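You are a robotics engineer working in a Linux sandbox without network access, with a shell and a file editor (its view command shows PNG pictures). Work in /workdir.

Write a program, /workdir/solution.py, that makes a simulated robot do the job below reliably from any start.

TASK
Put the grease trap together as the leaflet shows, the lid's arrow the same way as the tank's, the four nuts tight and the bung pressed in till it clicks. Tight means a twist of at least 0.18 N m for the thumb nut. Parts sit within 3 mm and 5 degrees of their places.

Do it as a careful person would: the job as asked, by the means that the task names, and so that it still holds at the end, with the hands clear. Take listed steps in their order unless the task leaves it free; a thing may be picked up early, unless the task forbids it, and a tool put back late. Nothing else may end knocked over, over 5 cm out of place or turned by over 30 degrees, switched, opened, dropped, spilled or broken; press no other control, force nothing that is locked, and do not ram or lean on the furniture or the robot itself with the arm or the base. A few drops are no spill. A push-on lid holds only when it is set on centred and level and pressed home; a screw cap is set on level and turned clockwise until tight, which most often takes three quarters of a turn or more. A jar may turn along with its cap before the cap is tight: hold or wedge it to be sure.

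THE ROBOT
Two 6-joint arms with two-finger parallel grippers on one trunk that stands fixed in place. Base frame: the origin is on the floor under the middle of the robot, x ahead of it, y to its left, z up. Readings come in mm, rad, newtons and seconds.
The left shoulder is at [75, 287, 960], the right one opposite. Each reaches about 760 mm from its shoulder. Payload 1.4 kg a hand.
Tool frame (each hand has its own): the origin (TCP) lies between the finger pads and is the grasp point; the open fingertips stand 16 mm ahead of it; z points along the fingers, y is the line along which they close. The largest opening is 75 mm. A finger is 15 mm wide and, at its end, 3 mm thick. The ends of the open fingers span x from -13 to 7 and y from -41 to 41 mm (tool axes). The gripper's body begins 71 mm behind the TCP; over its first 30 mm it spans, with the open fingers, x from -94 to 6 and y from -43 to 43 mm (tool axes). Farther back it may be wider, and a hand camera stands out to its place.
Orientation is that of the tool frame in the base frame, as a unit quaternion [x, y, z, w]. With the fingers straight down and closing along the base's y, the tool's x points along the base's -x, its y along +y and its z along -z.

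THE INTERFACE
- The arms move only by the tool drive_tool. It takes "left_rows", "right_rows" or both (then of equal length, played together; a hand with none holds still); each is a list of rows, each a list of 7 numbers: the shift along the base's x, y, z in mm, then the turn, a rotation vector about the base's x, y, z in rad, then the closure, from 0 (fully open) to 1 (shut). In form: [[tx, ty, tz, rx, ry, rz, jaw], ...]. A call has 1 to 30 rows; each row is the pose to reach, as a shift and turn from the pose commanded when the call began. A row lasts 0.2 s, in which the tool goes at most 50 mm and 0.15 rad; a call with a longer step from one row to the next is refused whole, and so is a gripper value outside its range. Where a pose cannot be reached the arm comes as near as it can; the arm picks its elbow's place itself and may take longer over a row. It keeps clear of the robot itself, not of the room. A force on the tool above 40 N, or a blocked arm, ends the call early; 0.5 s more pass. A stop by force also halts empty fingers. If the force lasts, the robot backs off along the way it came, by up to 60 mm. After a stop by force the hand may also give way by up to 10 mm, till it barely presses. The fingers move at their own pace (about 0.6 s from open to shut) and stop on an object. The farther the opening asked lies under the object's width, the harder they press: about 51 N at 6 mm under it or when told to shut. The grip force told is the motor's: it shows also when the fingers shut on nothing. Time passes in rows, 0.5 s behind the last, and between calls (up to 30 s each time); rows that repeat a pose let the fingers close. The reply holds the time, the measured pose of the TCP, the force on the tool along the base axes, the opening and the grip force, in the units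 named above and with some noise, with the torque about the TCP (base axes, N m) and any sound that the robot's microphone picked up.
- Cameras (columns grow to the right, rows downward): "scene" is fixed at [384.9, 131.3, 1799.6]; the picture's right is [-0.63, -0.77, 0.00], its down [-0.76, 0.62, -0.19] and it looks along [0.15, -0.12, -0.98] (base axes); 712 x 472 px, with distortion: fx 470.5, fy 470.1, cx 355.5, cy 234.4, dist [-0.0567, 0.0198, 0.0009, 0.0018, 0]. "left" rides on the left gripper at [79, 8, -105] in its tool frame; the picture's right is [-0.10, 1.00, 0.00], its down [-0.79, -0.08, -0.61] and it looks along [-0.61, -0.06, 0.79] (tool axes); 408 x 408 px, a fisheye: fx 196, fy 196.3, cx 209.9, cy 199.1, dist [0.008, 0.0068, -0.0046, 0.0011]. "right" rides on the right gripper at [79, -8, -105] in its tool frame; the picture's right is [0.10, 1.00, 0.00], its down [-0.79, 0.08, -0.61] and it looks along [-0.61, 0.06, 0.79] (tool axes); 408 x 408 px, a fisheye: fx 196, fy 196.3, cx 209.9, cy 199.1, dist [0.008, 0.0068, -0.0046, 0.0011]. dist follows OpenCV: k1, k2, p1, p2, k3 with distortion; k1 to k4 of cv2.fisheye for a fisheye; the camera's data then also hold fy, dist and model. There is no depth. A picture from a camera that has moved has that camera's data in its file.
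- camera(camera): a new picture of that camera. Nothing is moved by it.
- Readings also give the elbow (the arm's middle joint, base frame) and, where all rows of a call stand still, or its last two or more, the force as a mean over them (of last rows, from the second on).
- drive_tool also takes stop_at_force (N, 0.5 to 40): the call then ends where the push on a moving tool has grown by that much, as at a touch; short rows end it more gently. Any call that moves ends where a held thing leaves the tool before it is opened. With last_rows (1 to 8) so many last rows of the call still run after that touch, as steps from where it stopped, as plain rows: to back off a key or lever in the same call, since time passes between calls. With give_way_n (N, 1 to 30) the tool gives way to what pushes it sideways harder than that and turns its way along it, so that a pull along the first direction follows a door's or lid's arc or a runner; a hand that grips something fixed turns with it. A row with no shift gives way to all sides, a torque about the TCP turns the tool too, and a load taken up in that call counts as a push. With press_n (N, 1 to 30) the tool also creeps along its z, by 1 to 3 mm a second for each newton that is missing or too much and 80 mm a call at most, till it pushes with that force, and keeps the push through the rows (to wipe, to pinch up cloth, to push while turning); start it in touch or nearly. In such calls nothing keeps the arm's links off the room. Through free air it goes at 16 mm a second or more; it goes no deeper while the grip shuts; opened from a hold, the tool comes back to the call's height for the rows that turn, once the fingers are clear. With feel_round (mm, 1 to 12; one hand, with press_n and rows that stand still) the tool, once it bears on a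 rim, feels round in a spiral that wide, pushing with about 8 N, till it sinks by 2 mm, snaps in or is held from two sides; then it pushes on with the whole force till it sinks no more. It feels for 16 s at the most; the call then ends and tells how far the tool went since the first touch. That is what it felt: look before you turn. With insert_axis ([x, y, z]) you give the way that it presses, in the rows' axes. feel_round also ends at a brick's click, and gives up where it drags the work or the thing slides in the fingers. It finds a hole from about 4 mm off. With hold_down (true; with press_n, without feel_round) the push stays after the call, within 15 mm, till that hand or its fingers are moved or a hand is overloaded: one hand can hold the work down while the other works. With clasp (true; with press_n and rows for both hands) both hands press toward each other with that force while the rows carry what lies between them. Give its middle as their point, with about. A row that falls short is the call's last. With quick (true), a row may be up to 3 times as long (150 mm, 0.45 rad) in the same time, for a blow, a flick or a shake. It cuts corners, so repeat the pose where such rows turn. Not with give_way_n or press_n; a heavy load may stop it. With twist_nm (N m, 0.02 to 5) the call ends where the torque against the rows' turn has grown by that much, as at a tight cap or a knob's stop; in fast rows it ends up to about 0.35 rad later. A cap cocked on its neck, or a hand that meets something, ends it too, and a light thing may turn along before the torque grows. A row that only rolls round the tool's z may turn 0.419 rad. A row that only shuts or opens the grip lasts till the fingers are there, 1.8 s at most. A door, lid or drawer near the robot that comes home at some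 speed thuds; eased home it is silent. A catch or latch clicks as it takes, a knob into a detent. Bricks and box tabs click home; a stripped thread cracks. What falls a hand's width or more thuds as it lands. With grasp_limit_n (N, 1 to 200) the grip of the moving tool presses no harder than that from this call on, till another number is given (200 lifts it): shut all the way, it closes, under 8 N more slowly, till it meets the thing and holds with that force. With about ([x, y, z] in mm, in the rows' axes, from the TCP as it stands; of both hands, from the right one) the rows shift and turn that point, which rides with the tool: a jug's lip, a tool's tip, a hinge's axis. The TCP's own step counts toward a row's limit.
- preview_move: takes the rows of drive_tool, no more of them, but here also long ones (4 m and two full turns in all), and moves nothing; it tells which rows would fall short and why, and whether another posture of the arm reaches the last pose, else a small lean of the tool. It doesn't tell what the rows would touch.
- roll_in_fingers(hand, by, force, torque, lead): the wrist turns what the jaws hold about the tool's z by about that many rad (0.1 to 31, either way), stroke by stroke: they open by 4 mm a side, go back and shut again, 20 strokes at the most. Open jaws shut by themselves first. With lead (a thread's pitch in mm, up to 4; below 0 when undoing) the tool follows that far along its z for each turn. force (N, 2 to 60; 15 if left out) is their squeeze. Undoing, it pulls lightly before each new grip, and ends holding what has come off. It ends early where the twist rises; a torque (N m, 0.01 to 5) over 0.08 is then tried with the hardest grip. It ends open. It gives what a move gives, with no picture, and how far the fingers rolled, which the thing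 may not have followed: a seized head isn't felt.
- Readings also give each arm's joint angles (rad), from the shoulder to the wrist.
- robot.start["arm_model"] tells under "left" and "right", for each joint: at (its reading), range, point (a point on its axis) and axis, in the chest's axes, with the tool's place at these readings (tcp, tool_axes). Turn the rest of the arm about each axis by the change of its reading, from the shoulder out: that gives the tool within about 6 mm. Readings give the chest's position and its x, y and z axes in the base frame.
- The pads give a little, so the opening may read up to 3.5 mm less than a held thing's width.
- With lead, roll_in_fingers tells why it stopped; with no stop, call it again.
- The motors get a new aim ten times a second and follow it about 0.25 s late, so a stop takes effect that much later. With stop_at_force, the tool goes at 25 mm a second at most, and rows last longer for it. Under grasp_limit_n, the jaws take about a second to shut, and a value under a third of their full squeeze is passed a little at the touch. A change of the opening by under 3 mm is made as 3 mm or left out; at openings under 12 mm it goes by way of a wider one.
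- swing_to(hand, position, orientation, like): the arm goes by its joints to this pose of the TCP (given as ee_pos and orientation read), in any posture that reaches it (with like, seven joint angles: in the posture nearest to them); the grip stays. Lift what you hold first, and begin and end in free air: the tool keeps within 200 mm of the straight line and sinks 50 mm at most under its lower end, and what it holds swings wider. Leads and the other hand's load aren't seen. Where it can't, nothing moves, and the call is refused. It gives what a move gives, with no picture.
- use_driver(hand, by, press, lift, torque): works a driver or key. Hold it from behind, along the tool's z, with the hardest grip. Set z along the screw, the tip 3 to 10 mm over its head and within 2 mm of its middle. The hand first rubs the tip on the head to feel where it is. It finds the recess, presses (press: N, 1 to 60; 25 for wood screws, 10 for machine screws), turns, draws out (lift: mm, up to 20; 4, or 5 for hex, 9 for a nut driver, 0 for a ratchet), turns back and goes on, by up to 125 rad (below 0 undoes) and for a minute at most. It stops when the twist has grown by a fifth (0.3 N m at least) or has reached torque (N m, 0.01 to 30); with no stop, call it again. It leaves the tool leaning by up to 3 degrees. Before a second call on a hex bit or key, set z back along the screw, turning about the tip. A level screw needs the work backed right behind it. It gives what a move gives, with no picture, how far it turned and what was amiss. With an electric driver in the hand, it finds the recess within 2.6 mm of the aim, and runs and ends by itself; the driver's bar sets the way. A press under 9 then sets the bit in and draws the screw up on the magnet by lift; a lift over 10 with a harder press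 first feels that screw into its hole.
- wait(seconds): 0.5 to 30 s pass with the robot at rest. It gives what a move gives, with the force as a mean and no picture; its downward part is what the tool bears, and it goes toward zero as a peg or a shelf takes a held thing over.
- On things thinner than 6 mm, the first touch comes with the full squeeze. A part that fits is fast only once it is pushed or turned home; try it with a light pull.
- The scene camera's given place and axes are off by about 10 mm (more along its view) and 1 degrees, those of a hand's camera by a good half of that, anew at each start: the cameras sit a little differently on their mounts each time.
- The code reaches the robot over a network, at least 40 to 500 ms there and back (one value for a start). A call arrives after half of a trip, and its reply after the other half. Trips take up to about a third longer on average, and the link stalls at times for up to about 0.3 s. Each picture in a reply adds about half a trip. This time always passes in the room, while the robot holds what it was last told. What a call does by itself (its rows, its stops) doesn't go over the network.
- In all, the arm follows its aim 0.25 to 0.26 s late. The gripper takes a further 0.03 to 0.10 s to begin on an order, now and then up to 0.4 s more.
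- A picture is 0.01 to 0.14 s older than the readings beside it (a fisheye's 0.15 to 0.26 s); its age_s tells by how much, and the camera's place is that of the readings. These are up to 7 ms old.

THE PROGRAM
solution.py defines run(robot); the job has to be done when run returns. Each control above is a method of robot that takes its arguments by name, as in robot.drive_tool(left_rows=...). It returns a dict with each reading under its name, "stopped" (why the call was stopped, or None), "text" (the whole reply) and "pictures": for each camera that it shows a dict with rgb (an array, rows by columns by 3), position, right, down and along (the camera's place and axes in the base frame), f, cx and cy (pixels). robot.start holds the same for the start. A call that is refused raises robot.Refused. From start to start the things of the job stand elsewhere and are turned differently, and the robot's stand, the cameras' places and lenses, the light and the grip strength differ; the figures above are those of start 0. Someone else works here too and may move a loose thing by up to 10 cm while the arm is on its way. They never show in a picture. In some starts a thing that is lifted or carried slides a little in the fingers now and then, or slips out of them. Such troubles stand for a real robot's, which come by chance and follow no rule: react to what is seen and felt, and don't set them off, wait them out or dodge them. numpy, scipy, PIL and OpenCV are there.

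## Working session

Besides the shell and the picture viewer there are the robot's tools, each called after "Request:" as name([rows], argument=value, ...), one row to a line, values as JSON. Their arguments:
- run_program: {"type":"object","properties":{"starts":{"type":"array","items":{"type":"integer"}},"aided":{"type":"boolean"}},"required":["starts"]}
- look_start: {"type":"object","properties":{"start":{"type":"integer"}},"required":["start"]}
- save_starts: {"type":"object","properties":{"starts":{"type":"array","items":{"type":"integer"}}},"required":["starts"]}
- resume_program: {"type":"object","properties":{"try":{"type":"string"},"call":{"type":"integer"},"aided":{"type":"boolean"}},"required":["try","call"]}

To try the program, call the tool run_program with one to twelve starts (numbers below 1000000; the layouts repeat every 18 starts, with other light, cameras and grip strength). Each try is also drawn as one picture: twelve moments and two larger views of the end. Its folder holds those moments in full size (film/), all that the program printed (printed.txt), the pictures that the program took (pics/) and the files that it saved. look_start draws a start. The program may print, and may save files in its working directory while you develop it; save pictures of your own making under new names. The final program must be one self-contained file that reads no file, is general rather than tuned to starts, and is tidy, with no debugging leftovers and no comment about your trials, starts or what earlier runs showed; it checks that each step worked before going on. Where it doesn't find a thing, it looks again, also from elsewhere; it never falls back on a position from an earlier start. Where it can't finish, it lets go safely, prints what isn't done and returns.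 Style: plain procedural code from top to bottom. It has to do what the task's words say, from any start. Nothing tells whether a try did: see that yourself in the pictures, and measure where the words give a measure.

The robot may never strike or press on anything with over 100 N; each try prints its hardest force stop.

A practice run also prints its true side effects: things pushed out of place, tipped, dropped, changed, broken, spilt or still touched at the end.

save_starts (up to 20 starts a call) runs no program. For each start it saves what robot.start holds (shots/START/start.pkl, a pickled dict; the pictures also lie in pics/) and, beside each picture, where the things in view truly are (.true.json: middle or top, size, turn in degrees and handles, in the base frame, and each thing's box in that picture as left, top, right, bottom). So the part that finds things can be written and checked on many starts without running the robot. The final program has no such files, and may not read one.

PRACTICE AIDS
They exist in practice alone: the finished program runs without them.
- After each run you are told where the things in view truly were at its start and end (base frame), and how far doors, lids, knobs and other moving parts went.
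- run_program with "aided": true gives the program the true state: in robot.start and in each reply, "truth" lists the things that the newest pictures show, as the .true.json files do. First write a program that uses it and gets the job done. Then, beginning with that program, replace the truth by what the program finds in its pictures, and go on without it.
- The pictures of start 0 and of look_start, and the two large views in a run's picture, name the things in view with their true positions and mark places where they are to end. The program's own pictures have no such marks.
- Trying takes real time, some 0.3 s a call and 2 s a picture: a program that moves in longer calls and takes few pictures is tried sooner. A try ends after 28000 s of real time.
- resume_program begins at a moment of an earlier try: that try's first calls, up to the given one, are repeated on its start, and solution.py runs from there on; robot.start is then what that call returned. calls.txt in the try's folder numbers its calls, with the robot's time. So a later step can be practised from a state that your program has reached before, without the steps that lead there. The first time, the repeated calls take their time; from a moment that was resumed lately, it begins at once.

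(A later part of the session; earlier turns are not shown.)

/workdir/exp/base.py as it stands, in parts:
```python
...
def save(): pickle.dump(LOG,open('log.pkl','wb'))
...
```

```bash
cd /workdir && cat src/e_filter.py src/f_motion.py
```

```text
# ---------------------------------------------------------------- what is known, and how well

class S:
    """The state of the run."""


ARM_SIGMA = {"base": np.array([13, 13, 10, .015, .015, .015]), "offset": np.full(6, .05), "gain": np.full(6, .008),
             "sag": np.array([.01, 3, 4, 8, 8, .01]) / 1000, "backlash": np.full(6, .0015),
             "play": np.array([1, 1, 1.3, 2, 2.5, 2.5]) / 1000, "tool": np.array([1, 1, 2, .008, .008, .001]),
             "mount": np.array([4, 4, 6.5, .008, .008, .008])}
MIDDLE_JOINTS = np.array([0, .6, 1.3, .7, 1.57, 0])
SLOTS = {key: slice(6 * k, 6 * k + 6) for k, key in enumerate(
    [(hand, what) for hand in HANDS for what in ARM_SIGMA] + ["scene", *SHAPES])}
ON_SUPPORT = (2, 2, .3, .2 * DEG, .2 * DEG, 1 * DEG)


class Trouble(Exception):
    """A step did not work; the text says what went wrong."""


def reset_slot(key, sigma):
    k = SLOTS[key]
    S.x[k], S.cov[k, :], S.cov[:, k] = 0, 0, 0
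    S.cov[k, k] = np.diag(np.square(sigma))


def take_reply(reply):
    """Notes the readings; the play of a joint that has moved is less well known."""
    S.reply = reply
    for hand in HANDS:
        read = pose(reply[hand + "_ee_pos"], Rotation.from_quat(reply[hand + "_orientation"]).as_matrix())
        q = np.array(reply[hand + "_joint angles"])[[0, 1, 3, 4, 5, 6]]
        tool = arm_chain(hand, q)[0]
        trust = np.array([8, 8, 8, 1200, 1200, 1200.])
        gap = np.r_[read[:3, 3] - tool[:3, 3], turn_vector(read[:3, :3] @ tool[:3, :3].T)] * trust
        J = arm_jacobian(hand, q) * trust[:, None]
        q = q + np.linalg.solve(J.T @ J + 1000. ** 2 * np.eye(6), J.T @ gap)
        k, keep = SLOTS[hand, "play"], np.exp(-np.maximum(abs(q - S.q.get(hand, q)) - .001, 0) / .1)
        S.x[k] *= keep
        S.cov[k, :] *= keep[:, None]
        S.cov[:, k] *= keep
        S.cov[k, k] += np.diag((1 - keep ** 2) * ARM_SIGMA["play"] ** 2)
        S.q[hand], S.opening[hand] = q, reply[hand + "_opening"]
        S.read[hand] = read
        S.aim.setdefault(hand, read)
        S.way[hand] = np.tanh(trailing(hand) / .003)


def held_by(hand):
    return next((name for name, parent in S.parent.items() if parent == hand), None)


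def load_torque(hand, q):
    """Joint torques (N m) from the weight of what the hand carries."""
    name = held_by(hand)
    if name is None:
        return np.zeros(6)
    middle = apply(arm_chain(hand, q)[0], local_pose(name)[:3, 3])
    return -WEIGHT[name] / 1000 * arm_jacobian(hand, q, middle)[2]


def trailing(hand):
    """How far each joint trails its command, beyond what the load explains."""
    return arm_joints(hand, S.aim[hand])[0] - S.q[hand] + load_torque(hand, S.q[hand]) / STIFFNESS


def joint_error(hand, q, x, way):
    """How far the true joint angles lie from the readings q, each joint having come its way (-1 to 1)."""
    offset, gain, sag, backlash, play = (x[SLOTS[hand, k]] for k in ("offset", "gain", "sag", "backlash", "play"))
    torque = own_weight_torque(hand, q) + load_torque(hand, q)
    return offset + gain * (q - MIDDLE_JOINTS) + sag * torque + backlash * way + play


def base_error(hand, x):
    return pose(shoulder(hand)) @ nudge(x[SLOTS[hand, "base"]]) @ pose(-shoulder(hand))


def true_joints(hand, tool):
    """The true joint angles and the arm's stretch for a true pose of the tool."""
    tool = inverse(base_error(hand, S.x)) @ tool @ inverse(nudge(S.x[SLOTS[hand, "tool"]]))
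    return arm_joints(hand, tool, .26)


def local_pose(name, x=None):
    return S.base[name] @ nudge((S.x if x is None else x)[SLOTS[name]])


def where(name, x=None):
    """The true pose, in the base frame, of a thing or of a hand's tool."""
    x = S.x if x is None else x
    if name in HANDS:
        q = S.q[name] + joint_error(name, S.q[name], x, S.way[name])
        return base_error(name, x) @ arm_chain(name, q)[0] @ nudge(x[SLOTS[name, "tool"]])
    parent = S.parent[name]
    return local_pose(name, x) if parent is None else where(parent, x) @ local_pose(name, x)


def camera_at(camera, x=None):
    x = S.x if x is None else x
    if camera == "scene":
        return S.base["scene"] @ nudge(x[SLOTS["scene"]])
    return where(camera, x) @ S.base[camera] @ nudge(x[SLOTS[camera, "mount"]])


def put(name, parent, world_pose, sigma=ON_SUPPORT):
    """Notes that a thing now stands on, or is held by, the parent."""
    base = world_pose if parent is None else inverse(where(parent)) @ world_pose
    S.parent[name], S.base[name] = parent, base
    reset_slot(name, sigma)


def loosen(name, sigma, frame=np.eye(4)):
    """Allows that a thing has shifted since it was last seen; sigma is meant in the given frame of the thing."""
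    R = frame[:3, :3]
    A = np.block([[R, np.cross(frame[:3, 3], R.T).T], [np.zeros((3, 3)), R]]) * sigma
    S.cov[SLOTS[name], SLOTS[name]] += A @ A.T


def linearise(camera, name, x):
    """The pose of a thing in a camera's frame, and how it changes with the state."""
    keys, link = ["scene"] if camera == "scene" else [(camera, what) for what in ARM_SIGMA], name
    while link is not None:
        keys += [(link, what) for what in ARM_SIGMA] if link in HANDS else [link]
        link = S.parent.get(link)
    seen = inverse(camera_at(camera, x)) @ where(name, x)
    H = np.zeros((6, len(x)))
    for i in {i for key in keys for i in range(SLOTS[key].start, SLOTS[key].stop)}:
        shifted = x.copy()
        shifted[i] += 1e-5
        H[:, i] = between(seen, inverse(camera_at(camera, shifted)) @ where(name, shifted)) / 1e-5
    return seen, H


def absorb(camera, name, fit, seen, H):
    """Kalman update by one fit, which is never trusted beyond a small floor."""
    floor = np.diag(np.square([.25, .25, .25, .002, .002, .002]))
    soften = np.linalg.inv(np.eye(6) + fit["information"] @ floor)
    information, pull = soften @ fit["information"], soften @ fit["pull"]
    x = S.x
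    for again in (True, False):
        gain = S.cov @ H.T @ np.linalg.inv(np.eye(6) + information @ H @ S.cov @ H.T)
        away = between(seen, fit["pose"])
        x = S.x + gain @ (information @ (away + H @ (x - S.x)) + pull)
        if not again or np.linalg.norm(away[3:]) < .02:
            break
        seen, H = linearise(camera, name, x)
    S.x, S.cov = x, S.cov - gain @ information @ H @ S.cov
    S.cov = (S.cov + S.cov.T) / 2


# ---------------------------------------------------------------- looking

def snapshot(camera):
    """A picture; if a hand's camera has crept on since the last readings, another one after a pause."""
    for _ in range(3):
        picture = {**S.robot.camera(camera=camera)["pictures"][camera], "camera": camera}
        if camera == "scene":
            break
        mount = inverse(S.read[camera]) @ camera_pose(picture)
        crept = np.linalg.norm(between(S.mount[camera], mount) * (1, 1, 1, 200, 200, 200))
        S.mount[camera] = S.mount[camera] @ nudge(between(S.mount[camera], mount) * (.3 if crept < 2.5 else .05))
        if crept < 1.6:
            break
        log("crept", float(crept))  #dev
        take_reply(S.robot.wait(seconds=.5))
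    return picture


def blockers(camera, skip):
    """The solids, in the camera's frame, of the hand and of all things but the skipped ones."""
    eye = camera_at(camera)
    solids = [planes @ inverse(where(name)) @ eye for name in S.parent if name not in skip
              for planes in SHAPES[name]["solids"]]
    if camera in HANDS and camera not in skip:
        solids += [planes @ inverse(where(camera)) @ eye for planes in gripper_solids(S.opening[camera])]
    return solids


def try_fit(picture, name, part=None, skip=()):
    """Fits a thing where it is expected, without yet believing the result."""
    camera = picture["camera"]
    seen, H = linearise(camera, name, S.x)
    cov = H @ S.cov @ H.T + np.diag(np.square([.3, .3, .3, .002, .002, .002]))
    fit = fit_shape(picture, part or SHAPES[name], seen, cov, blockers(camera, (name, *skip)))
    return fit, seen, H


def see(picture, name, part=None, skip=(), least=.55):
    """Updates the state from a thing in a picture.  True if it is there, None if it could not show."""
    fit, seen, H = try_fit(picture, name, part, skip)
    if fit is None:
        return None
    if fit["match"] < least:
        return False
    absorb(picture["camera"], name, fit, seen, H)
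    return True


def see_fingers(picture):
    hand = picture["camera"]
    return see(picture, hand, finger_outline(S.opening[hand]), skip=SHAPES)


def look(hand, *names):
    """Takes a picture with a hand's camera and fits the named things; tells which were found."""
    picture = snapshot(hand)
    found = {name: see(picture, name) for name in names}
    if held_by(hand) is None and S.opening[hand] > 35 and S.finger_looks[hand] < 6:
        S.finger_looks[hand] += bool(see_fingers(picture))
    S.picture = picture
    return found


# ---------------------------------------------------------------- room for the hand

def solid_table(name):
    solids = SHAPES[name]["solids"]
    corners = SHAPES[name]["edges"][:, :3]
    return (np.vstack(solids), np.cumsum([0] + [len(s) for s in solids[:-1]]),
            corners.min(0) - (40, 40, 60), corners.max(0) + 60)


SOLID_TABLES = {name: solid_table(name) for name in SHAPES}
TABLE_BELOW_BOARD = 12


def obstacles(*skip):
    """The things that stand about, each with the pose that takes the base frame into its own."""
    return {name: inverse(where(name)) for name in S.parent if name not in skip and S.parent[name] not in HANDS}


def distance(points, scene):
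    """How near the points come to the things of a scene or to the table; 40 stands for far."""
    nearest = min(40, points[:, 2].min() - S.table)
    for name, to_own in scene.items():
        planes, first, low, high = SOLID_TABLES[name]
        own = apply(to_own, points)
        own = own[((own > low) & (own < high)).all(1)]
        if len(own):
            depth = np.maximum.reduceat(own @ planes[:, :3].T + planes[:, 3], first, axis=1)
            nearest = min(nearest, depth.min())
    return nearest


def fingers_at(opening):
    one = FINGER_POINTS + (0, opening / 2, 0)
    return np.vstack([one, one * (1, -1, 1)])


def hand_points(hand):
    """Points on the hand and on what it holds, in the tool's frame."""
    name = held_by(hand)
    load = [apply(local_pose(name), SHAPES[name]["edges"][::3, :3])] if name else []
    return np.vstack([fingers_at(S.opening[hand]), BODY_POINTS, *load])


def reach_margin(hand, tool):
    """Positive if the arm reaches the pose with room to spare; roughly in mm."""
    q, stretch = true_joints(hand, tool)
    q = q - S.x[SLOTS[hand, "offset"]]
    wrist = apply(tool, (-44, 0, -166.3)) - shoulder(hand)
    return min(505 - stretch, stretch - 130, 200 * (np.minimum(q - JOINT_LOW, JOINT_HIGH - q).min() - .07),
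               np.hypot(wrist[0], wrist[1]) - 130)


def leaned_into_reach(hand, tool):
    """The pose itself, or else the pose leaned about the TCP as little as the arm needs."""
    across = np.cross(unit((tool[:3, 3] - shoulder(hand)) * (1, 1, 0)), UP)
    for degrees in sorted(np.arange(-60, 61, 1.5), key=abs):
        leaned = pose(tool[:3, 3], nudge(np.r_[0, 0, 0, across * degrees * DEG])[:3, :3] @ tool[:3, :3])
        if reach_margin(hand, leaned) >= -4:
            return leaned
    raise Trouble(f"the {hand} arm does not reach {tool[:3, 3].round()}")


def raised(tool, height):
    return pose(height * UP) @ tool


# ---------------------------------------------------------------- moving

def wanted_joints(hand, tool):
    """The readings that the joints will have when the tool truly is at the pose."""
    q = true_joints(hand, tool)[0]
    return q - joint_error(hand, q - S.x[SLOTS[hand, "offset"]], S.x, 0)


def closure(opening):
    return float(np.clip(1 - opening / FULL_OPENING, 0, 1))


def drive(hand, commands, jaws=None, **options):
    """Sends one row for each commanded set of joint angles, and more where the steps are too long."""
    jaws = [S.jaw[hand]] * len(commands) if jaws is None else jaws
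    steps, last, pace = [], arm_joints(hand, S.aim[hand])[0], 3 if options.get("quick") else 1
    for q, jaw in zip(commands, jaws):
        q = np.clip(q, JOINT_LOW + (.01, .01, .3, .01, .01, .01), JOINT_HIGH - .01)
        gap = between(arm_chain(hand, last)[0], arm_chain(hand, q)[0])
        size = max(np.linalg.norm(gap[:3]) / 44, np.linalg.norm(gap[3:]) / .135, abs(q - last).max() / .25)
        count = int(size / pace) + 1
        steps += [(arm_chain(hand, last + (q - last) * k / count)[0], jaw) for k in range(1, count + 1)]
        last = q
    while steps:
        start, rows = S.aim[hand], []
        while steps and len(rows) < 30 and np.linalg.norm(between(start, steps[0][0])[3:]) < 2.8:
            aim, jaw = steps.pop(0)
            shift, turn = aim[:3, 3] - start[:3, 3], turn_vector(aim[:3, :3] @ start[:3, :3].T)
            rows.append([float(v) for v in (*shift, *turn, jaw)])
        try:
            reply = S.robot.drive_tool(**{hand + "_rows": rows}, **options)
        except S.robot.Refused as refusal:
            raise Trouble(f"a move was refused: {refusal}")
        S.aim[hand], S.jaw[hand] = aim, jaw
        take_reply(reply)
        if reply["stopped"]:
            S.aim[hand] = arm_chain(hand, S.q[hand])[0]
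            raise Trouble(f"the {hand} arm was stopped: {reply['stopped']}")


def lead(hand, q, force=None, at=None):
    """How far the command must lie beyond the joints q to bear the load and push with a force (N)."""
    torque = -load_torque(hand, q)
    if force is not None:
        torque = torque + arm_jacobian(hand, q, at)[:3].T @ force / 1000
    return torque / STIFFNESS


def line(start, end, step):
    """Poses from start (left out) to end, with steps of at most `step` mm at the fingers or the wrist."""
    shift, turn = end[:3, 3] - start[:3, 3], turn_vector(end[:3, :3] @ start[:3, :3].T)
    count = int(max(np.linalg.norm(shift), 300 * np.linalg.norm(turn)) / step) + 1
    return [pose(start[:3, 3] + shift * f, nudge(np.r_[0, 0, 0, turn * f])[:3, :3] @ start[:3, :3])
            for f in np.arange(1, count + 1) / count]


def commands_along(hand, poses, start=None):
    """Joint commands that lead each joint by its friction in the way that it is going."""
    q = S.q[hand] if start is None else start
    drag = np.clip(trailing(hand) / FRICTION, -1, 1) * (start is None)
    commands = []
    for tool in poses:
        q, before = wanted_joints(hand, tool), q
        drag = np.clip(drag + (q - before) / .003, -1, 1)
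        commands.append(q + lead(hand, q) + (.9 * FRICTION - S.x[SLOTS[hand, "backlash"]]) * drag)
    return commands


def move(hand, tool, step=20, opening=None):
    """Goes straight to a pose, easing in at the end."""
    if opening is not None:
        S.jaw[hand] = closure(opening)
    poses = line(where(hand), tool, step)
    if len(poses) > 1:
        poses[-1:] = line(poses[-2], tool, step * .55)
    drive(hand, commands_along(hand, poses))


def miss(hand, tool, point=(0, 0, 0)):
    """How far a point of the tool is from where the pose would have it: level, in height, in angle."""
    now = where(hand)
    gap = apply(tool, point) - apply(now, point)
    return np.hypot(gap[0], gap[1]), abs(gap[2]), np.linalg.norm(between(now, tool)[3:])


def settle(hand, tool, level=1., height=2., angle=.02, point=(0, 0, 0), tries=4):
    """Corrects the joints, against their friction, till a point of the tool is near enough to its aim."""
    for _ in range(tries):
        if (np.array(miss(hand, tool, point)) <= (level, height, angle)).all():
            return True
        q, now = S.q[hand], where(hand)
        trust = 1 / np.array([level, level, height, angle, angle, angle])
        gap = np.r_[apply(tool, point) - apply(now, point), turn_vector(tool[:3, :3] @ now[:3, :3].T)] * trust
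        J = arm_jacobian(hand, q, apply(now, point)) * trust[:, None]
        need = np.linalg.solve(J.T @ J + np.diag(1 / np.array([.02, .012, .012, .03, .03, .03]) ** 2), J.T @ gap)
        way = np.sign(need)
        lag, slack = trailing(hand), S.x[SLOTS[hand, "backlash"]] * (S.way[hand] - way)
        drag = np.where(abs(need) > .001, way * np.clip(way * lag, .8 * FRICTION, 2.5 * FRICTION) + slack, .8 * lag)
        drive(hand, [q + need + lead(hand, q) + drag])
    return bool((np.array(miss(hand, tool, point)) <= (level, height, angle)).all())


def arc(hand, start, end, step):
    """Poses from start to end that swing round the arm's base."""
    centre = shoulder(hand) * (1, 1, 0)
    a, b = (heading(M[:3, 3] - centre) for M in (start, end))
    flat = [pose(R=rot_z(-angle)) @ pose(-centre) @ M for angle, M in ((a, start), (b, end))]
    rolls = [SIDE[hand] * arm_joints(hand, M)[0][5] for M in (start, end)]
    flat = [M @ pose(R=rot_z(roll)) for M, roll in zip(flat, rolls)]
    span = max(np.linalg.norm(end[:3, 3] - start[:3, 3]), 300 * np.linalg.norm(between(start, end)[3:]),
               300 * abs(rolls[1] - rolls[0]))
    count, turn = int(span / step) + 1, between(*flat)[3:]
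    return [pose(centre, rot_z(a + f * (b - a)))
            @ pose(flat[0][:3, 3] * (1 - f) + flat[1][:3, 3] * f, flat[0][:3, :3])
            @ nudge(np.r_[0, 0, 0, turn * f]) @ pose(R=rot_z(-rolls[0] * (1 - f) - rolls[1] * f))
            for f in np.arange(1, count + 1) / count]


def travel(hand, tool, opening=None, step=30):
    """Goes to a pose by the lowest way, up, across and down, that leaves room around hand and load."""
    start, scene, points = where(hand), obstacles(), hand_points(hand)
    if opening is not None:
        points = np.vstack([points, fingers_at(opening)])
    for rise in range(0, 261, 20):
        top = min(start[2, 3], tool[2, 3]) + rise
        a, b = (raised(M, max(top - M[2, 3], 0)) for M in (start, tool))
        across = [leaned_into_reach(hand, M) for M in arc(hand, a, b, step)]
        room = [distance(apply(M, points), scene) for M in across]
        ends = [distance(apply(M, points), scene) - 3 for M in (start, tool)]
        gone = [np.array([np.linalg.norm(between(end, M) * (1, 1, 1, 150, 150, 150)) for M in across])
                for end in (a, b)]
        if (room >= np.minimum(28, np.minimum(ends[0] + .4 * gone[0], ends[1] + .4 * gone[1]))).all():
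            break
    else:
        raise Trouble(f"no free way for the {hand} hand")
    up = line(start, a, step * .7) if a[2, 3] > start[2, 3] + 1 else []
    down = line(b, tool, step * .7) if b[2, 3] > tool[2, 3] + 1 else []
    poses = [leaned_into_reach(hand, M) for M in up] + across + [leaned_into_reach(hand, M) for M in down]
    if len(poses) > 1:
        poses[-1:] = line(poses[-2], poses[-1], step * .4)
    jaws = [S.jaw[hand] if opening is None or k < len(up) else closure(opening) for k in range(len(poses))]
    drive(hand, commands_along(hand, poses), jaws)


def set_jaws(hand, opening, force=None):
    """Opens or shuts the fingers where the hand stands."""
    options = {} if force is None else {"grasp_limit_n": force}
    drive(hand, [arm_joints(hand, S.aim[hand])[0]] * 2, [closure(opening)] * 2, **options)
```

```bash
cd /workdir && cat src/g_survey.py; cat build.py; cat dev/full.py; cat lib.py; cat lq.sh; cat show.py
```

```text
# ---------------------------------------------------------------- finding the kit

def begin(robot):
    S.robot, S.x, S.cov = robot, np.zeros(6 * len(SLOTS)), np.zeros((6 * len(SLOTS),) * 2)
    S.q, S.way, S.opening, S.aim, S.read, S.mount, S.parent = {}, {}, {}, {}, {}, {}, {}
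    S.finger_looks, S.working, S.oriented = {hand: 0 for hand in HANDS}, None, []
    S.source, S.drawn_from, S.nut_on = {}, {}, {}
    take_reply(robot.start)
    S.jaw = {hand: closure(S.opening[hand]) for hand in HANDS}
    pictures = {camera: {**picture, "camera": camera} for camera, picture in robot.start["pictures"].items()}
    S.base = {"scene": camera_pose(pictures["scene"])}
    reset_slot("scene", (8, 8, 15, .015, .015, .015))
    for hand in HANDS:
        for what, sigma in ARM_SIGMA.items():
            reset_slot((hand, what), sigma)
        S.x[SLOTS[hand, "backlash"]] = -.001
        S.base[hand] = S.mount[hand] = inverse(S.aim[hand]) @ camera_pose(pictures[hand])
        see_fingers(pictures[hand])
    return pictures["scene"]


def colour_maps(picture):
    """How red, orange, yellow and blue each pixel is, from 0 to 1, whatever the light."""
    r, g, b = np.moveaxis(np.log(cv2.GaussianBlur(picture["rgb"], (0, 0), .7).astype(np.float32) + 12), 2, 0)
    warm, cool = r - g - np.median(r - g), g - b - np.median(g - b)
    maps = {RED: (warm - 1.3 * abs(cool) - .15) / .25, ORANGE: np.minimum(warm - .15, cool - .25) / .15,
            YELLOW: (cool - 1.5 * abs(warm - .1) - .3) / .25, BLUE: np.minimum(-warm - .1, -cool - .15) / .15}
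    return {colour: np.clip(m, 0, 1) for colour, m in maps.items()}


def kit_shape(places):
    return joined(SHAPES["board"], *[placed(M, SHAPES[name]) for name, M in places.items()])


def see_kit(picture):
    """Gets a camera's bearings from the board and all that stands on it, taken as one shape."""
    to_board = inverse(where("board"))
    places = {name: to_board @ where(name) for name in BOARD_PLACE if S.parent[name] not in HANDS}
    return see(picture, "board", kit_shape(places), skip=["board", *places], least=.6)


def board_guesses(picture, height):
    """Poses of the board that put the coloured parts on the picture's coloured patches, best first."""
    maps, to_camera, cell = colour_maps(picture), inverse(camera_at("scene")), 5
    x, y = np.meshgrid(np.arange(-100, 1200, cell), np.arange(-1000, 1000, cell), indexing="ij")
    spots = [(RED, nut, (0, 0, 16)) for nut in NUTS] + [
        (ORANGE, "bung", (0, 0, 16)), (YELLOW, "lid", (-40, -45, 6)), (YELLOW, "lid", (40, -45, 6)),
        (YELLOW, "weir", (0, 0, 60)), (BLUE, "baffle", (0, -35, 75)), (BLUE, "baffle", (0, 35, 75))]
    layers = []
    for colour, name, point in spots:
        spot = apply(BOARD_PLACE[name], point)
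        uv = project(picture, apply(to_camera, np.stack([x, y, np.full(x.shape, height + spot[2])], -1)))
        layer = cv2.remap(cv2.dilate(maps[colour], np.ones((3, 3))), uv.astype(np.float32), None, cv2.INTER_LINEAR)
        layers.append((spot, cv2.GaussianBlur(layer, (0, 0), 1.2)))
    guesses = []
    for yaw in np.arange(0, 360, 2) * DEG:
        total = 0
        for spot, layer in layers:
            shift = rot_z(yaw) @ spot / cell
            total = total + cv2.warpAffine(layer, np.array([[1, 0, -shift[1]], [0, 1, -shift[0]]]), layer.shape[::-1])
        k = np.argmax(total)
        guesses.append((total.flat[k], pose((x.flat[k], y.flat[k], height), rot_z(yaw))))
    best = []
    for score, M in sorted(guesses, key=lambda guess: -guess[0]):
        if all(np.linalg.norm(between(M, other) * (1, 1, 1, 0, 0, 300)) > 60 for other in best):
            best.append(M)
    return best[:3]


def find_board(picture):
    """Finds the board with its parts in a picture of the scene camera."""
    kit, sigma, fits = kit_shape(BOARD_PLACE), (12, 12, 20, .1 * DEG, .1 * DEG, 2.5 * DEG), []
    for guess in board_guesses(picture, 750):
        put("board", None, guess, sigma)
        fit = try_fit(picture, "board", kit)[0]
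        fits += [(fit["score"], guess)] if fit else []
    if not fits:
        return False
    put("board", None, max(fits, key=lambda fit: fit[0])[1], sigma)
    if not see(picture, "board", kit, least=.5):
        return False
    for name, place in BOARD_PLACE.items():
        put(name, "board", where("board") @ place)
    S.table = where("board")[2, 3] - TABLE_BELOW_BOARD
    return True



# ---------------------------------------------------------------- finding a thing that is not where it was

ROUND = ["pipe", "bung", *NUTS]
GOOD_MATCH = .7


def ground(point):
    """The height of the board, or else of the table, under a point."""
    x, y, _ = apply(inverse(where("board")), point)
    on_board = abs(x) < 360 and abs(y) < 140
    return apply(where("board"), (x, y, 0 if on_board else -TABLE_BELOW_BOARD))[2]


def edge_layer(picture, x, y, z):
    """The picture's colour gradients as they would lie on a level plane."""
    X = apply(inverse(camera_at(picture["camera"])), np.stack([x, y, np.full(x.shape, z)], -1))
    uv = project(picture, X)
    flat = cv2.remap(picture["rgb"], uv.astype(np.float32), None, cv2.INTER_LINEAR).astype(np.float32)
    inside = in_picture(picture, X, uv)[..., None]
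    return [cv2.Sobel(flat, -1, *order) / 8 * inside for order in ((0, 1), (1, 0))]


def edge_response(layer, angle, colour):
    """Where the layer has an edge that faces the given way, from 0 to 1."""
    c, s = np.cos(angle), np.sin(angle)
    across, along = c * layer[0] + s * layer[1], c * layer[1] - s * layer[0]
    e = np.maximum(-across @ colour, 0) if any(colour) else np.linalg.norm(across, axis=2)
    e = np.maximum(e - np.linalg.norm(along, axis=2), 0).astype(np.float32)
    return cv2.dilate(e * e / (e * e + 5 ** 2), np.ones((3, 3)))


def scan(picture, name, radius):
    """Upright poses round the last known place that put the thing's upper edges on edges of the picture."""
    edges = SHAPES[name]["edges"]
    edges = edges[edges[:, 8] > .9]
    edges = edges[::len(edges) // 90 + 1]
    centre, size, cell = where(name)[:3, 3], np.hypot(edges[:, 0], edges[:, 1]).max(), 2
    inner, border = int(radius / cell), int(size / cell) + 2
    x, y = centre[:2, None, None] + cell * np.mgrid[-inner - border:inner + border, -inner - border:inner + border]
    turns = heading(where(name)[:3, 0]) + (np.zeros(1) if name in ROUND else np.arange(-90 * DEG, 90 * DEG, 5 / size))
    guesses = []
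    for height in {round(ground(centre + (*corner, 0))) for corner in circle(radius, sides=8)} | {round(ground(centre))}:
        layers, responses = {z: edge_layer(picture, x, y, height + z) for z in set(edges[:, 2].round())}, {}
        best, best_turn = np.zeros((2, 2 * inner, 2 * inner))
        for turn in turns:
            total = 0
            for e in placed(pose(R=rot_z(turn)), shape([edges]))["edges"]:
                key = round(e[2]), round(heading(e[9:12]) / (15 * DEG)) % 24, tuple(e[16:19])
                if key not in responses:
                    responses[key] = edge_response(layers[key[0]], key[1] * 15 * DEG, key[2])
                i, j = border + np.rint(e[:2] / cell).astype(int)
                total = total + responses[key][i:i + 2 * inner, j:j + 2 * inner]
            best_turn[total > best], best = turn, np.maximum(best, total)
        best = cv2.GaussianBlur(best, (0, 0), .7)
        for i, j in np.argwhere((best == cv2.dilate(best, np.ones((7, 7)))) & (best > .3 * len(edges))):
            spot = (x[i + border, j + border], y[i + border, j + border], height)
            guesses.append((best[i, j], pose(spot, rot_z(best_turn[i, j]))))
    scene, points = obstacles(name, *riders(name)), edges[:, :3] * (1, 1, .7)
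    guesses = [M for _, M in sorted(guesses, key=lambda guess: -guess[0])[:40] if abs(ground(M[:3, 3]) - M[2, 3]) < 4]
    return [M for M in guesses if distance(apply(M, points), scene) > 3][:6]


def riders(name):
    return [other for other, parent in S.parent.items() if parent == name]


def search(picture, name, radius, rival=None):
    """Searches a picture for a thing round its last known place, and notes it where it fits better than the rival."""
    least, lowest = (max(GOOD_MATCH, rival["match"] + .1), rival["score"]) if rival else (GOOD_MATCH, 0)
    known, sigma, trials = (S.parent[name], S.base[name], S.x.copy(), S.cov.copy()), (3, 3, .7, .005, .005, .04), []
    for guess in [] if name in SLOT_X else scan(picture, name, radius):
        put(name, "board", guess, sigma)
        fit = try_fit(picture, name)[0]
        log("  guess", name, guess[:3, 3], heading(guess[:3, 0]) / DEG, *((fit["count"], float(fit["match"]), float(fit["score"])) if fit else ()))  #dev
        if fit and fit["match"] > least and fit["score"] > lowest and fit["count"] > 11:
            trials.append((fit["score"], guess))
        S.parent[name], S.base[name], S.x, S.cov = known[0], known[1], known[2].copy(), known[3].copy()
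    if trials:
        put(name, "board", max(trials, key=lambda trial: trial[0])[1], sigma)
        see(picture, name)
    return bool(trials)


def find(picture, name):
    """Like see, but a thing that fits poorly where it was is searched for round there."""
    fit = try_fit(picture, name)[0]
    if (not fit or fit["match"] < GOOD_MATCH) and S.parent[name] == "board" and search(picture, name, 130, fit):
        return True
    return see(picture, name)


def seek(hand, name):
    """Looks for a thing from above, from several places, and last with the scene camera."""
    centre = where(name)[:3, 3] * (1, 1, 0) + (S.table + 270) * UP
    bearing = heading(centre - shoulder(hand))
    for shift, turn in [((-40, 0), 0), ((-60, 90), -.5), ((-60, -90), .5), ((-160, 0), 0), (None, 0)]:
        if shift is None:
            park(hand)
            picture = snapshot("scene")
        else:
            spot = centre + rot_z(bearing) @ (*shift, 0)
            outward = (spot - shoulder(hand)) * (1, 1, 0)
            spot += unit(outward) * (np.clip(np.linalg.norm(outward), 250, 560) - np.linalg.norm(outward))
            travel(hand, leaned_into_reach(hand, pose(spot, tool_axes(bearing + turn, 30 * DEG))))
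            picture = snapshot(hand)
        see_kit(picture)
        if name != "tank":
            find(picture, "tank")
        if see(picture, name, least=GOOD_MATCH - .1 * (name in SLOT_X)) or search(picture, name, 160 if shift else 300):
            return
    raise Trouble(f"the {name} is not to be seen")
"""build.py final | build.py dev/x.py [run call]"""
import sys,glob,base64,zlib
src=''.join(open(f).read() for f in sorted(glob.glob('/workdir/src/[a-z]_*.py')))
if sys.argv[1]=='final':
    src=''.join(l for l in src.splitlines(True) if not l.rstrip().endswith('#dev'))
else:
    src+=open('/workdir/dev/wrap.py').read()+open(sys.argv[1]).read()
    if len(sys.argv)>2:
        d=sorted(glob.glob('/workdir/runs/%s*'%sys.argv[2]))[0];print(d)
        src+='\nRESUME=(%d,%r)\n'%(int(sys.argv[3]),base64.b64encode(zlib.compress(open(d+'/ck_%s.pkl'%sys.argv[3],'rb').read())).decode())
    src+='\nrun=_dev_run(run)\n'
open('/workdir/solution.py','w').write(src);compile(src,'s','exec')
DEV['troubles']=3
import glob as _g, sys as _s
for _f in sorted(_g.glob('/workdir/src/[a-y]_*.py')): exec(compile(open(_f).read(),_f,'exec'))
from tl import load,sheet,rundir
def draw(pic,items,s=2,gamma=.75,crop=None):
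    im=cv2.resize((255*(pic['rgb']/255.)**gamma).astype(np.uint8),None,fx=s,fy=s,interpolation=cv2.INTER_CUBIC)
    for uv,col in items:
        for i,p in enumerate(uv):
            c=col if isinstance(col,tuple) else ((0,255,0) if col[i]>.5 else (255,0,0))
            cv2.circle(im,tuple(int(v*16) for v in (p+.5)*s-.5),10 if s<4 else 16,c,-1,cv2.LINE_AA,4)
    if crop: im=im[crop[1]*s:(crop[1]+crop[3])*s,crop[0]*s:(crop[0]+crop[2])*s]
    return im
def truth_pose(l,name,k=0,z=752.):
    t=[t for t in l['truth'] if name in t['name']][k]
    return pose(t['centre'][:2]+[z],rot_z(t['yaw']*DEG))
def adj(M):
    R,p=M[:3,:3],M[:3,3];A=np.zeros((6,6));A[:3,:3]=A[3:,3:]=R;A[:3,3:]=np.cross(p,R.T).T;return A
def ortho(pic,M,o,ex,ey,w,h,s):
    a,b=np.meshgrid(np.arange(0,w,1/s),np.arange(0,h,1/s))
    P=np.array(o)+a[...,None]*np.array(ex)+b[...,None]*np.array(ey)
    uv=project(pic,apply(M,P)).astype(np.float32)
    return cv2.remap(pic['rgb'],uv[...,0],uv[...,1],cv2.INTER_CUBIC)
import pickle
from tl import plot
def logof(d): return pickle.load(open(sorted(_g.glob('/workdir/runs/%s*'%d))[0]+'/log.pkl','rb'))
def restore(p):
    for k,v in pickle.loads(pickle.dumps(p['state'])).items(): setattr(S,k,v)
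    pic=dict(p['pic']);pic['rgb']=cv2.imdecode(p['png'],1);pic['camera']=p['cam'];return pic
class _Fake:
    def __init__(s,n): s.start=pickle.load(open('/workdir/shots/%d/start.pkl'%n,'rb'))
LAY=pickle.load(open('/workdir/lay.pkl','rb'))
def ideal(n):
    global see_fingers
    f=see_fingers;see_fingers=lambda p:None
    begin(_Fake(n));see_fingers=f
    put('board',None,LAY[n]@inverse(BOARD_PLACE['tank']))
    for name,place in BOARD_PLACE.items(): put(name,'board',where('board')@place)
    S.table=740
def log(*a): print(*[('%.2f'%x) if isinstance(x,float) else x for x in a])
def tell(*a): pass
#!/bin/bash
# lq.sh run from to : compact log
./lg.sh $1 $2 $3 "  see\|  load\|^ \|^$\|^<\|^During\|^Trace\|^SystemExit${4:+\\|$4}" | sed 's/ F \[.*open/ open/; s/ lag \[.*//; s/\.00//g' | cut -c1-${W:-150}
"""show.py run n1 n2 ... [crop=x,y,w,h] [s=2] [raw=1]"""
from lib import *
import sys
L=logof(sys.argv[1]);ns=[int(a) for a in sys.argv[2:] if '=' not in a];o=dict(a.split('=') for a in sys.argv[2:] if '=' in a)
crop=eval(o['crop']) if 'crop' in o else None;s=int(o.get('s',1 if crop is None else 3));ims=[];lab=[]
for p in L['pics']:
    if p['n'] in ns or not ns:
        pic=restore(p);ims.append(draw(pic,[] if 'raw' in o else [(f['uv'],f['matches']) for f in p['fits'] if 'uv' in f],s,crop=crop));lab.append(p['n'])
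sheet(ims,int(o.get('cols',min(len(ims),max(1,1700//ims[0].shape[1])))),labels=lab)
```

```bash
cd /workdir && cat lg.sh; cat dev/wrap.py; ./lg.sh 034_start6 343 400 "  see\|  load" | cut -c1-220 | head -60
```

```text
#!/bin/bash
# lg.sh run from to [pattern-to-drop]
awk -v a=$2 -v b=$3 '{n=substr($1,2)+0} n>=a && n<=b' $(ls -d /workdir/runs/$1* | sort | head -1)/dev.txt | grep -v "${4:-  see}" | sed 's/np.float64//g; s/array//g; s/  */ /g' | cut -c1-${W:-210}


# ================================================================ development harness (not in the final program)
import pickle as _pk, time as _time, copy as _copy, traceback as _tb, base64 as _b64, zlib as _zl
np.set_printoptions(precision=1, suppress=True, linewidth=220)
DEV = dict(n=0, truth=None, pics=[], calls=[], t0=_time.time())
def _state(): return _copy.deepcopy({k: v for k, v in vars(S).items() if not k.startswith('__') and k not in ('robot', 'picture', 'reply')})
class _Proxy:
    def __init__(s, r): s.r = r; s.start = r.start; s.Refused = r.Refused
    def __getattr__(s, name):
        f = getattr(s.r, name)
        def call(**k):
            out = f(**k); DEV['n'] += 1
            if out.get('truth') and name == 'camera': DEV['truth'] = out['truth']
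            if name == 'camera':
                DEV['pics'].append(dict(n=DEV['n'], cam=k['camera'], pic={a: b for a, b in out['pictures'][k['camera']].items() if a != 'rgb'}, png=cv2.imencode('.png', out['pictures'][k['camera']]['rgb'])[1], state=_state(), truth=out.get('truth'), fits=[], note=DEV.get('note')))
            else:
                DEV['calls'].append(dict(n=DEV['n'], name=name, k=k, out={a: b for a, b in out.items() if a not in ('pictures', 'truth')}, note=DEV.get('note')))
                for l in out['text'].split('\n'):
                    if not any(l.startswith(p) for p in ('time_s', 'left_', 'right_', 'chest', 'left joints allow', 'right joints allow')) and l.strip(): log('!!', l[:260])
            return out
        return call
_lines = []
def log(*a):
    s = '[%d] ' % DEV['n'] + ' '.join(('%.2f' % x) if isinstance(x, float) else str(x) for x in a); _lines.append(s)
    open('dev.txt', 'a').write(s + '\n')
_tf0 = try_fit
def try_fit(picture, name, *a, **k):
    fit, seen, H = _tf0(picture, name, *a, **k)
    if DEV['pics']: DEV['pics'][-1]['fits'].append(dict(name=name, seen=seen, **({k: fit[k] for k in ('pose', 'match', 'count', 'matches', 'information', 'score')} | {'uv': fit['samples']['uv']} if fit else {})))
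    return fit, seen, H
_see0 = see
def see(picture, name, *a, **k):
    before = inverse(camera_at(picture['camera'])) @ where(name)
    r = _see0(picture, name, *a, **k)
    f = DEV['pics'][-1]['fits'][-1] if DEV['pics'] and DEV['pics'][-1]['fits'] else {}
    log('  see', picture['camera'], name, r, *((f['count'], float(f['match'])) if 'count' in f else ()), between(before, inverse(camera_at(picture['camera'])) @ where(name)) * [1, 1, 1, 57.3, 57.3, 57.3])
    return r
_TN = dict(tank='tank', screen='screen', baffle='baffle', weir='weir', strainer='strainer', pipe='pipe', lid='lid', bung='bung', nut='nut')
_HH = dict(tank=66, screen=45, baffle=46, weir=36, strainer=46, pipe=40, lid=16, bung=12.5, nut=9)
def truth_of(name):
    key = name.split()[0]; c = [t for t in DEV['truth'] or [] if key in t['name'] and 'leaflet' not in t['name']]
    if not c: return None
    p = apply(where(name), (0, 0, _HH[key]))
    return min(c, key=lambda t: np.linalg.norm(np.array(t['centre']) - p))
def tell(name):
    """truth and belief, both in the tank's frame"""
    t, k = truth_of(name), truth_of('tank') or DEV.get('tank')
    if t is None or k is None: return log('  truth', name, 'not shown')
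    DEV['tank'] = k; W = pose(k['centre'][:2] + [752], rot_z(k['yaw'] * DEG)); M = inverse(where('tank')) @ where(name)
    log('  truth', name, apply(inverse(W), t['centre']) - (0, 0, _HH[name.split()[0]]), 'yaw', t['yaw'] - k['yaw'], 'tilt', t['tilt'], '| belief', apply(M, (0, 0, _HH[name.split()[0]])) - (0, 0, _HH[name.split()[0]]), 'yaw %.1f tilt %.1f' % (heading(M[:3, 0]) / DEG, np.arccos(min(M[2, 2], 1)) / DEG))
def checkpoint(label):
    DEV['note'] = label; log('== ' + label, 't=%.0f real=%.0f' % (S.reply['time_s'], _time.time() - DEV['t0']))
    _pk.dump(_state(), open('ck_%d.pkl' % DEV['n'], 'wb'))
RESUME = None
def resumed(robot):
    if RESUME is None: return False
    for k, v in _pk.loads(_zl.decompress(_b64.b64decode(RESUME[1]))).items(): setattr(S, k, v)
    S.robot = robot; DEV['n'] = RESUME[0]; take_reply(robot.wait(seconds=.5)); return True
def _dev_run(main):
    def run(robot):
        robot = _Proxy(robot); DEV['truth'] = robot.start.get('truth')
        try: main(robot)
        except BaseException as e:
            log('EXC', _tb.format_exc()[-1500:]); print('EXC', repr(e))
        log('end real=%.0f' % (_time.time() - DEV['t0']))
        _pk.dump(dict(pics=DEV['pics'], calls=DEV['calls']), open('log.pkl', 'wb'))
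    return run
def rd(hand): 
    r=S.reply;return 'F',np.array(r[hand+'_contact_force']),'T',np.array(r[hand+'_wrist_torque'])*100,'open',r[hand+'_opening'],'grip',r[hand+'_finger_force'],'lag',trailing(hand)*1e3
def rel(name,to='tank'):
    M=inverse(where(to))@where(name);return M[:3,3],'tilt',np.arctan2(M[:2,2],M[2,2])/DEG
_att0=attempt
def attempt(what,*a):
    S.step=what; r=_att0(what,*a)
    if DEV.get('stop')==what: raise SystemExit
    return r
_ck0=checkpoint
def checkpoint(label):
    S.done=label.startswith('done '); _ck0(label)
    DEV['nt']=DEV.get('nt',0)+label.startswith('trouble')
    if DEV.get('stop')==label or DEV['nt']>=DEV.get('troubles',99): raise SystemExit
def resumed_at(robot,steps):
    if not resumed(robot): return 0
    return [s[0] for s in steps].index(S.step)+S.done
_begin0=begin
def begin(robot): return _begin0(robot) if RESUME is None else None
[343] truth lid [ 0. 0. 113.] yaw 0.00 tilt 0 | belief [ -1.2 -0.5 114.2] yaw 0.0 tilt 0.4
[343] left True [1.3 0.2 0.4]
[343] == done lid t=550 real=322
[343] far 0 575.39
[343] plan nut 1 3.04 left lean 0.0 [ 0. 0. 11.2] 45.00 take reach/room 163 3.20 short 0 leave reach/room [68, 59] 7.30
[343] plan nut 2 -18.37 left lean 0.0 [ 0. 0. 11.2] 45.00 take reach/room 136 -1.70 short 0 leave reach/room [68, 59] 7.30
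[343] plan nut 3 2.05 left lean 0.0 [ 0. 0. 11.2] 45.00 take reach/room 89 3.30 short 0 leave reach/room [68, 59] 7.30
[343] plan nut 4 8.27 left lean 0.0 [-0. 0. 11.1] 40.00 take reach/room 59 3.30 short 0 leave reach/room [46, 38] 7.20
[343] plan nut 4 8.27 left lean 0.0 [-0. 0. 11.1] 40.00 take reach/room 59 3.30 short 0 leave reach/room [46, 38] 7.20
[351] truth nut 4 [ 21.4 -124.8 0. ] yaw -20.00 tilt 0 | belief [ 20.7 -125.3 -0.6] yaw -20.1 tilt 0.3
[353] closing in [-5.4 -3.2 -6.1 0.6 -0.6 0.1] F [-4.9 3.4 3.8] T [ 9. -26. 13.] open 41.60 grip 0.00 lag [ -7.4 28.7 -14.1 -10.8 -10.2 -5.7]
[358] closing in [-6.9 -4.2 -3.9 0.7 -1.8 -0.2] F [-3.5 0.5 6.9] T [ 39. -41. 9.] open 41.60 grip 0.10 lag [-18.2 44.7 17.7 32.3 -33.2 7.8]
[363] closing in [-7.1 -4.4 -3.4 0.8 -2.1 -0.2] F [-2.2 -1.7 6.5] T [ 44. -43. 1.] open 41.60 grip 0.10 lag [-17.9 44.8 26.7 38.7 -34.6 19.9]
[367] closed in [-7.2 -4.9 -2.3 0.9 -2.7 -0.4]
[367] TROUBLE far left nut the fingers do not get round the nut 4
[367] == trouble far left nut t=586 real=346
[369] far 0 575.47
[369] plan nut 1 3.06 left lean 0.0 [ 0. 0. 11.2] 45.00 take reach/room 162 3.20 short 0 leave reach/room [68, 59] 7.20
[369] plan nut 2 -18.92 left lean 0.0 [ 0. 0. 11.2] 45.00 take reach/room 136 -1.80 short 0 leave reach/room [68, 59] 7.20
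[369] plan nut 3 2.01 left lean 0.0 [ 0. 0. 11.2] 45.00 take reach/room 89 3.30 short 0 leave reach/room [68, 59] 7.20
[369] plan nut 4 10.87 left lean 0.0 [-0. 0. 11.1] 40.00 take reach/room 58 4.00 short 0 leave reach/room [46, 38] 7.10
[369] plan nut 4 10.87 left lean 0.0 [-0. 0. 11.1] 40.00 take reach/room 58 4.00 short 0 leave reach/room [46, 38] 7.10
[371] guess nut 4 [ 435.6 -110.8 753. ] -94.24 46 0.86 13.68
[371] guess nut 4 [ 419.6 -108.8 753. ] -94.24 46 0.89 5.09
[375] truth nut 4 [ 21.2 -125.8 0. ] yaw -20.00 tilt 0 | belief [ 20.3 -117.5 1.2] yaw -18.3 tilt 0.4
[377] closing in [-2.8 -0.7 -9.7 -0.5 -0.6 0.3] F [-9.2 7.8 5.3] T [ 0. -72. 29.] open 41.60 grip 1.30 lag [-15.2 36.4 -12.6 -30.6 -32.2 -13.2]
[382] closing in [-3.1 -0.8 -8.5 -0.6 -1.1 0.3] F [-7.7 2.1 7.7] T [ 19. -77. 35.] open 41.60 grip 0.30 lag [-23.4 51.4 15.1 -39.9 -42.9 -12.6]
[387] closing in [-3.4 -1.3 -8.2 -0.5 -1.5 0.3] F [-8. 1.3 8. ] T [ 23. -81. 33.] open 41.60 grip 0.80 lag [-24.5 50.8 16.3 -35.3 -46.2 -7.8]
[391] closed in [-3.6 -1.3 -7.7 -0.8 -1.7 0.2]
[391] TROUBLE far left nut the fingers do not get round the nut 4
[391] == trouble far left nut t=618 real=368
[391] EXC Traceback (most recent call last):
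[391] end real=368
```

```bash
cd /workdir && ls runs/034_start6 runs/034_start6/film; python3 -c "
from PIL import Image
import glob
for f in sorted(glob.glob('runs/034_start6/film/*'))[-3:]: print(f, Image.open(f).size)"; cat runs/034_start6/printed.txt | tail -20; cat tl.py
```

```text
runs/034_start6:
calls.txt
ck_0.pkl
ck_103.pkl
ck_107.pkl
ck_138.pkl
ck_146.pkl
ck_150.pkl
ck_169.pkl
ck_176.pkl
ck_180.pkl
ck_199.pkl
ck_209.pkl
ck_213.pkl
ck_249.pkl
ck_261.pkl
ck_265.pkl
ck_296.pkl
ck_320.pkl
ck_324.pkl
ck_343.pkl
ck_367.pkl
ck_391.pkl
ck_52.pkl
ck_64.pkl
ck_68.pkl
ck_90.pkl
dev.txt
film
film.png
log.pkl
pics
printed.txt
solution.py

runs/034_start6/film:
00_0s.png
01_27s.png
02_49s.png
03_87s.png
04_114s.png
05_146s.png
06_189s.png
07_244s.png
08_306s.png
09_412s.png
10_510s.png
11_618s.png
runs/034_start6/film/09_412s.png (640, 400)
runs/034_start6/film/10_510s.png (640, 400)
runs/034_start6/film/11_618s.png (640, 400)
screen: the screen does not sit in its place
far left nut: the fingers do not get round the nut 4
far left nut: the fingers do not get round the nut 4
EXC SystemExit()
import pickle,cv2,numpy as np,glob,sys
np.set_printoptions(precision=2,suppress=True,linewidth=200)
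def rundir(n): return glob.glob('/workdir/runs/%03d_*'%int(n))[0]
def load(n): return pickle.load(open(rundir(n)+'/log.pkl','rb'))
def sheet(ims,cols,scale=1.,path='/workdir/v/a.png',labels=None,gamma=1.):
    out=[]
    for i,im in enumerate(ims):
        im=np.ascontiguousarray(im[:,:,::-1])
        if gamma!=1: im=(255*(im/255.)**gamma).astype(np.uint8)
        if scale!=1: im=cv2.resize(im,None,fx=scale,fy=scale,interpolation=cv2.INTER_CUBIC if scale>1 else cv2.INTER_AREA)
        if labels is not None: cv2.putText(im,str(labels[i]),(4,16),0,0.5,(0,255,0),1)
        out.append(im)
    H=max(o.shape[0] for o in out);W=max(o.shape[1] for o in out)
    out=[np.pad(o,((0,H-o.shape[0]),(0,W-o.shape[1]),(0,0))) for o in out]
    while len(out)%cols: out.append(np.zeros_like(out[0]))
    cv2.imwrite(path,np.vstack([np.hstack(out[i:i+cols]) for i in range(0,len(out),cols)]))
def plot(series,title='',w=300,h=220,line=True):
    im=np.full((h,w,3),255,np.uint8);xs=np.concatenate([np.asarray(s[0],float) for s in series]);ys=np.concatenate([np.asarray(s[1],float) for s in series])
    x0,x1,y0,y1=xs.min(),xs.max()+1e-9,ys.min(),ys.max()+1e-9
    X=lambda x:(36+(np.asarray(x)-x0)/(x1-x0)*(w-42));Y=lambda y:(h-16-(np.asarray(y)-y0)/(y1-y0)*(h-32))
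    def ticks(a,b):
        s=10**np.floor(np.log10((b-a)/3));s*=1 if (b-a)/s<7 else 2 if (b-a)/s<14 else 5
        return np.arange(np.ceil(a/s)*s,b,s)
    for t in ticks(y0,y1): cv2.line(im,(36,int(Y(t))),(w,int(Y(t))),(220,220,220));cv2.putText(im,'%g'%round(t,4),(0,int(Y(t))+4),0,.35,(0,0,0))
    for t in ticks(x0,x1): cv2.line(im,(int(X(t)),14),(int(X(t)),h-14),(220,220,220));cv2.putText(im,'%g'%round(t,4),(int(X(t))-8,h-3),0,.35,(0,0,0))
    for s,c in zip(series,[(0,0,255),(255,0,0),(0,150,0),(200,0,200),(0,170,170),(0,0,0)]*3):
        P=np.c_[X(s[0]),Y(s[1])].astype(int)
        if line: cv2.polylines(im,[P],False,c,1,cv2.LINE_AA)
        for p in P: cv2.circle(im,tuple(map(int,p)),1,c,-1)
    cv2.putText(im,title,(40,11),0,.4,(0,0,0));return im
```

```bash
cd /workdir && python3 -c "
from PIL import Image
im=Image.open('runs/034_start6/film.png');print(im.size)
W,H=im.size
im.crop((0,int(H*.55),W,H)).save('v/a.png')"
```

```text
(1280, 1000)
```

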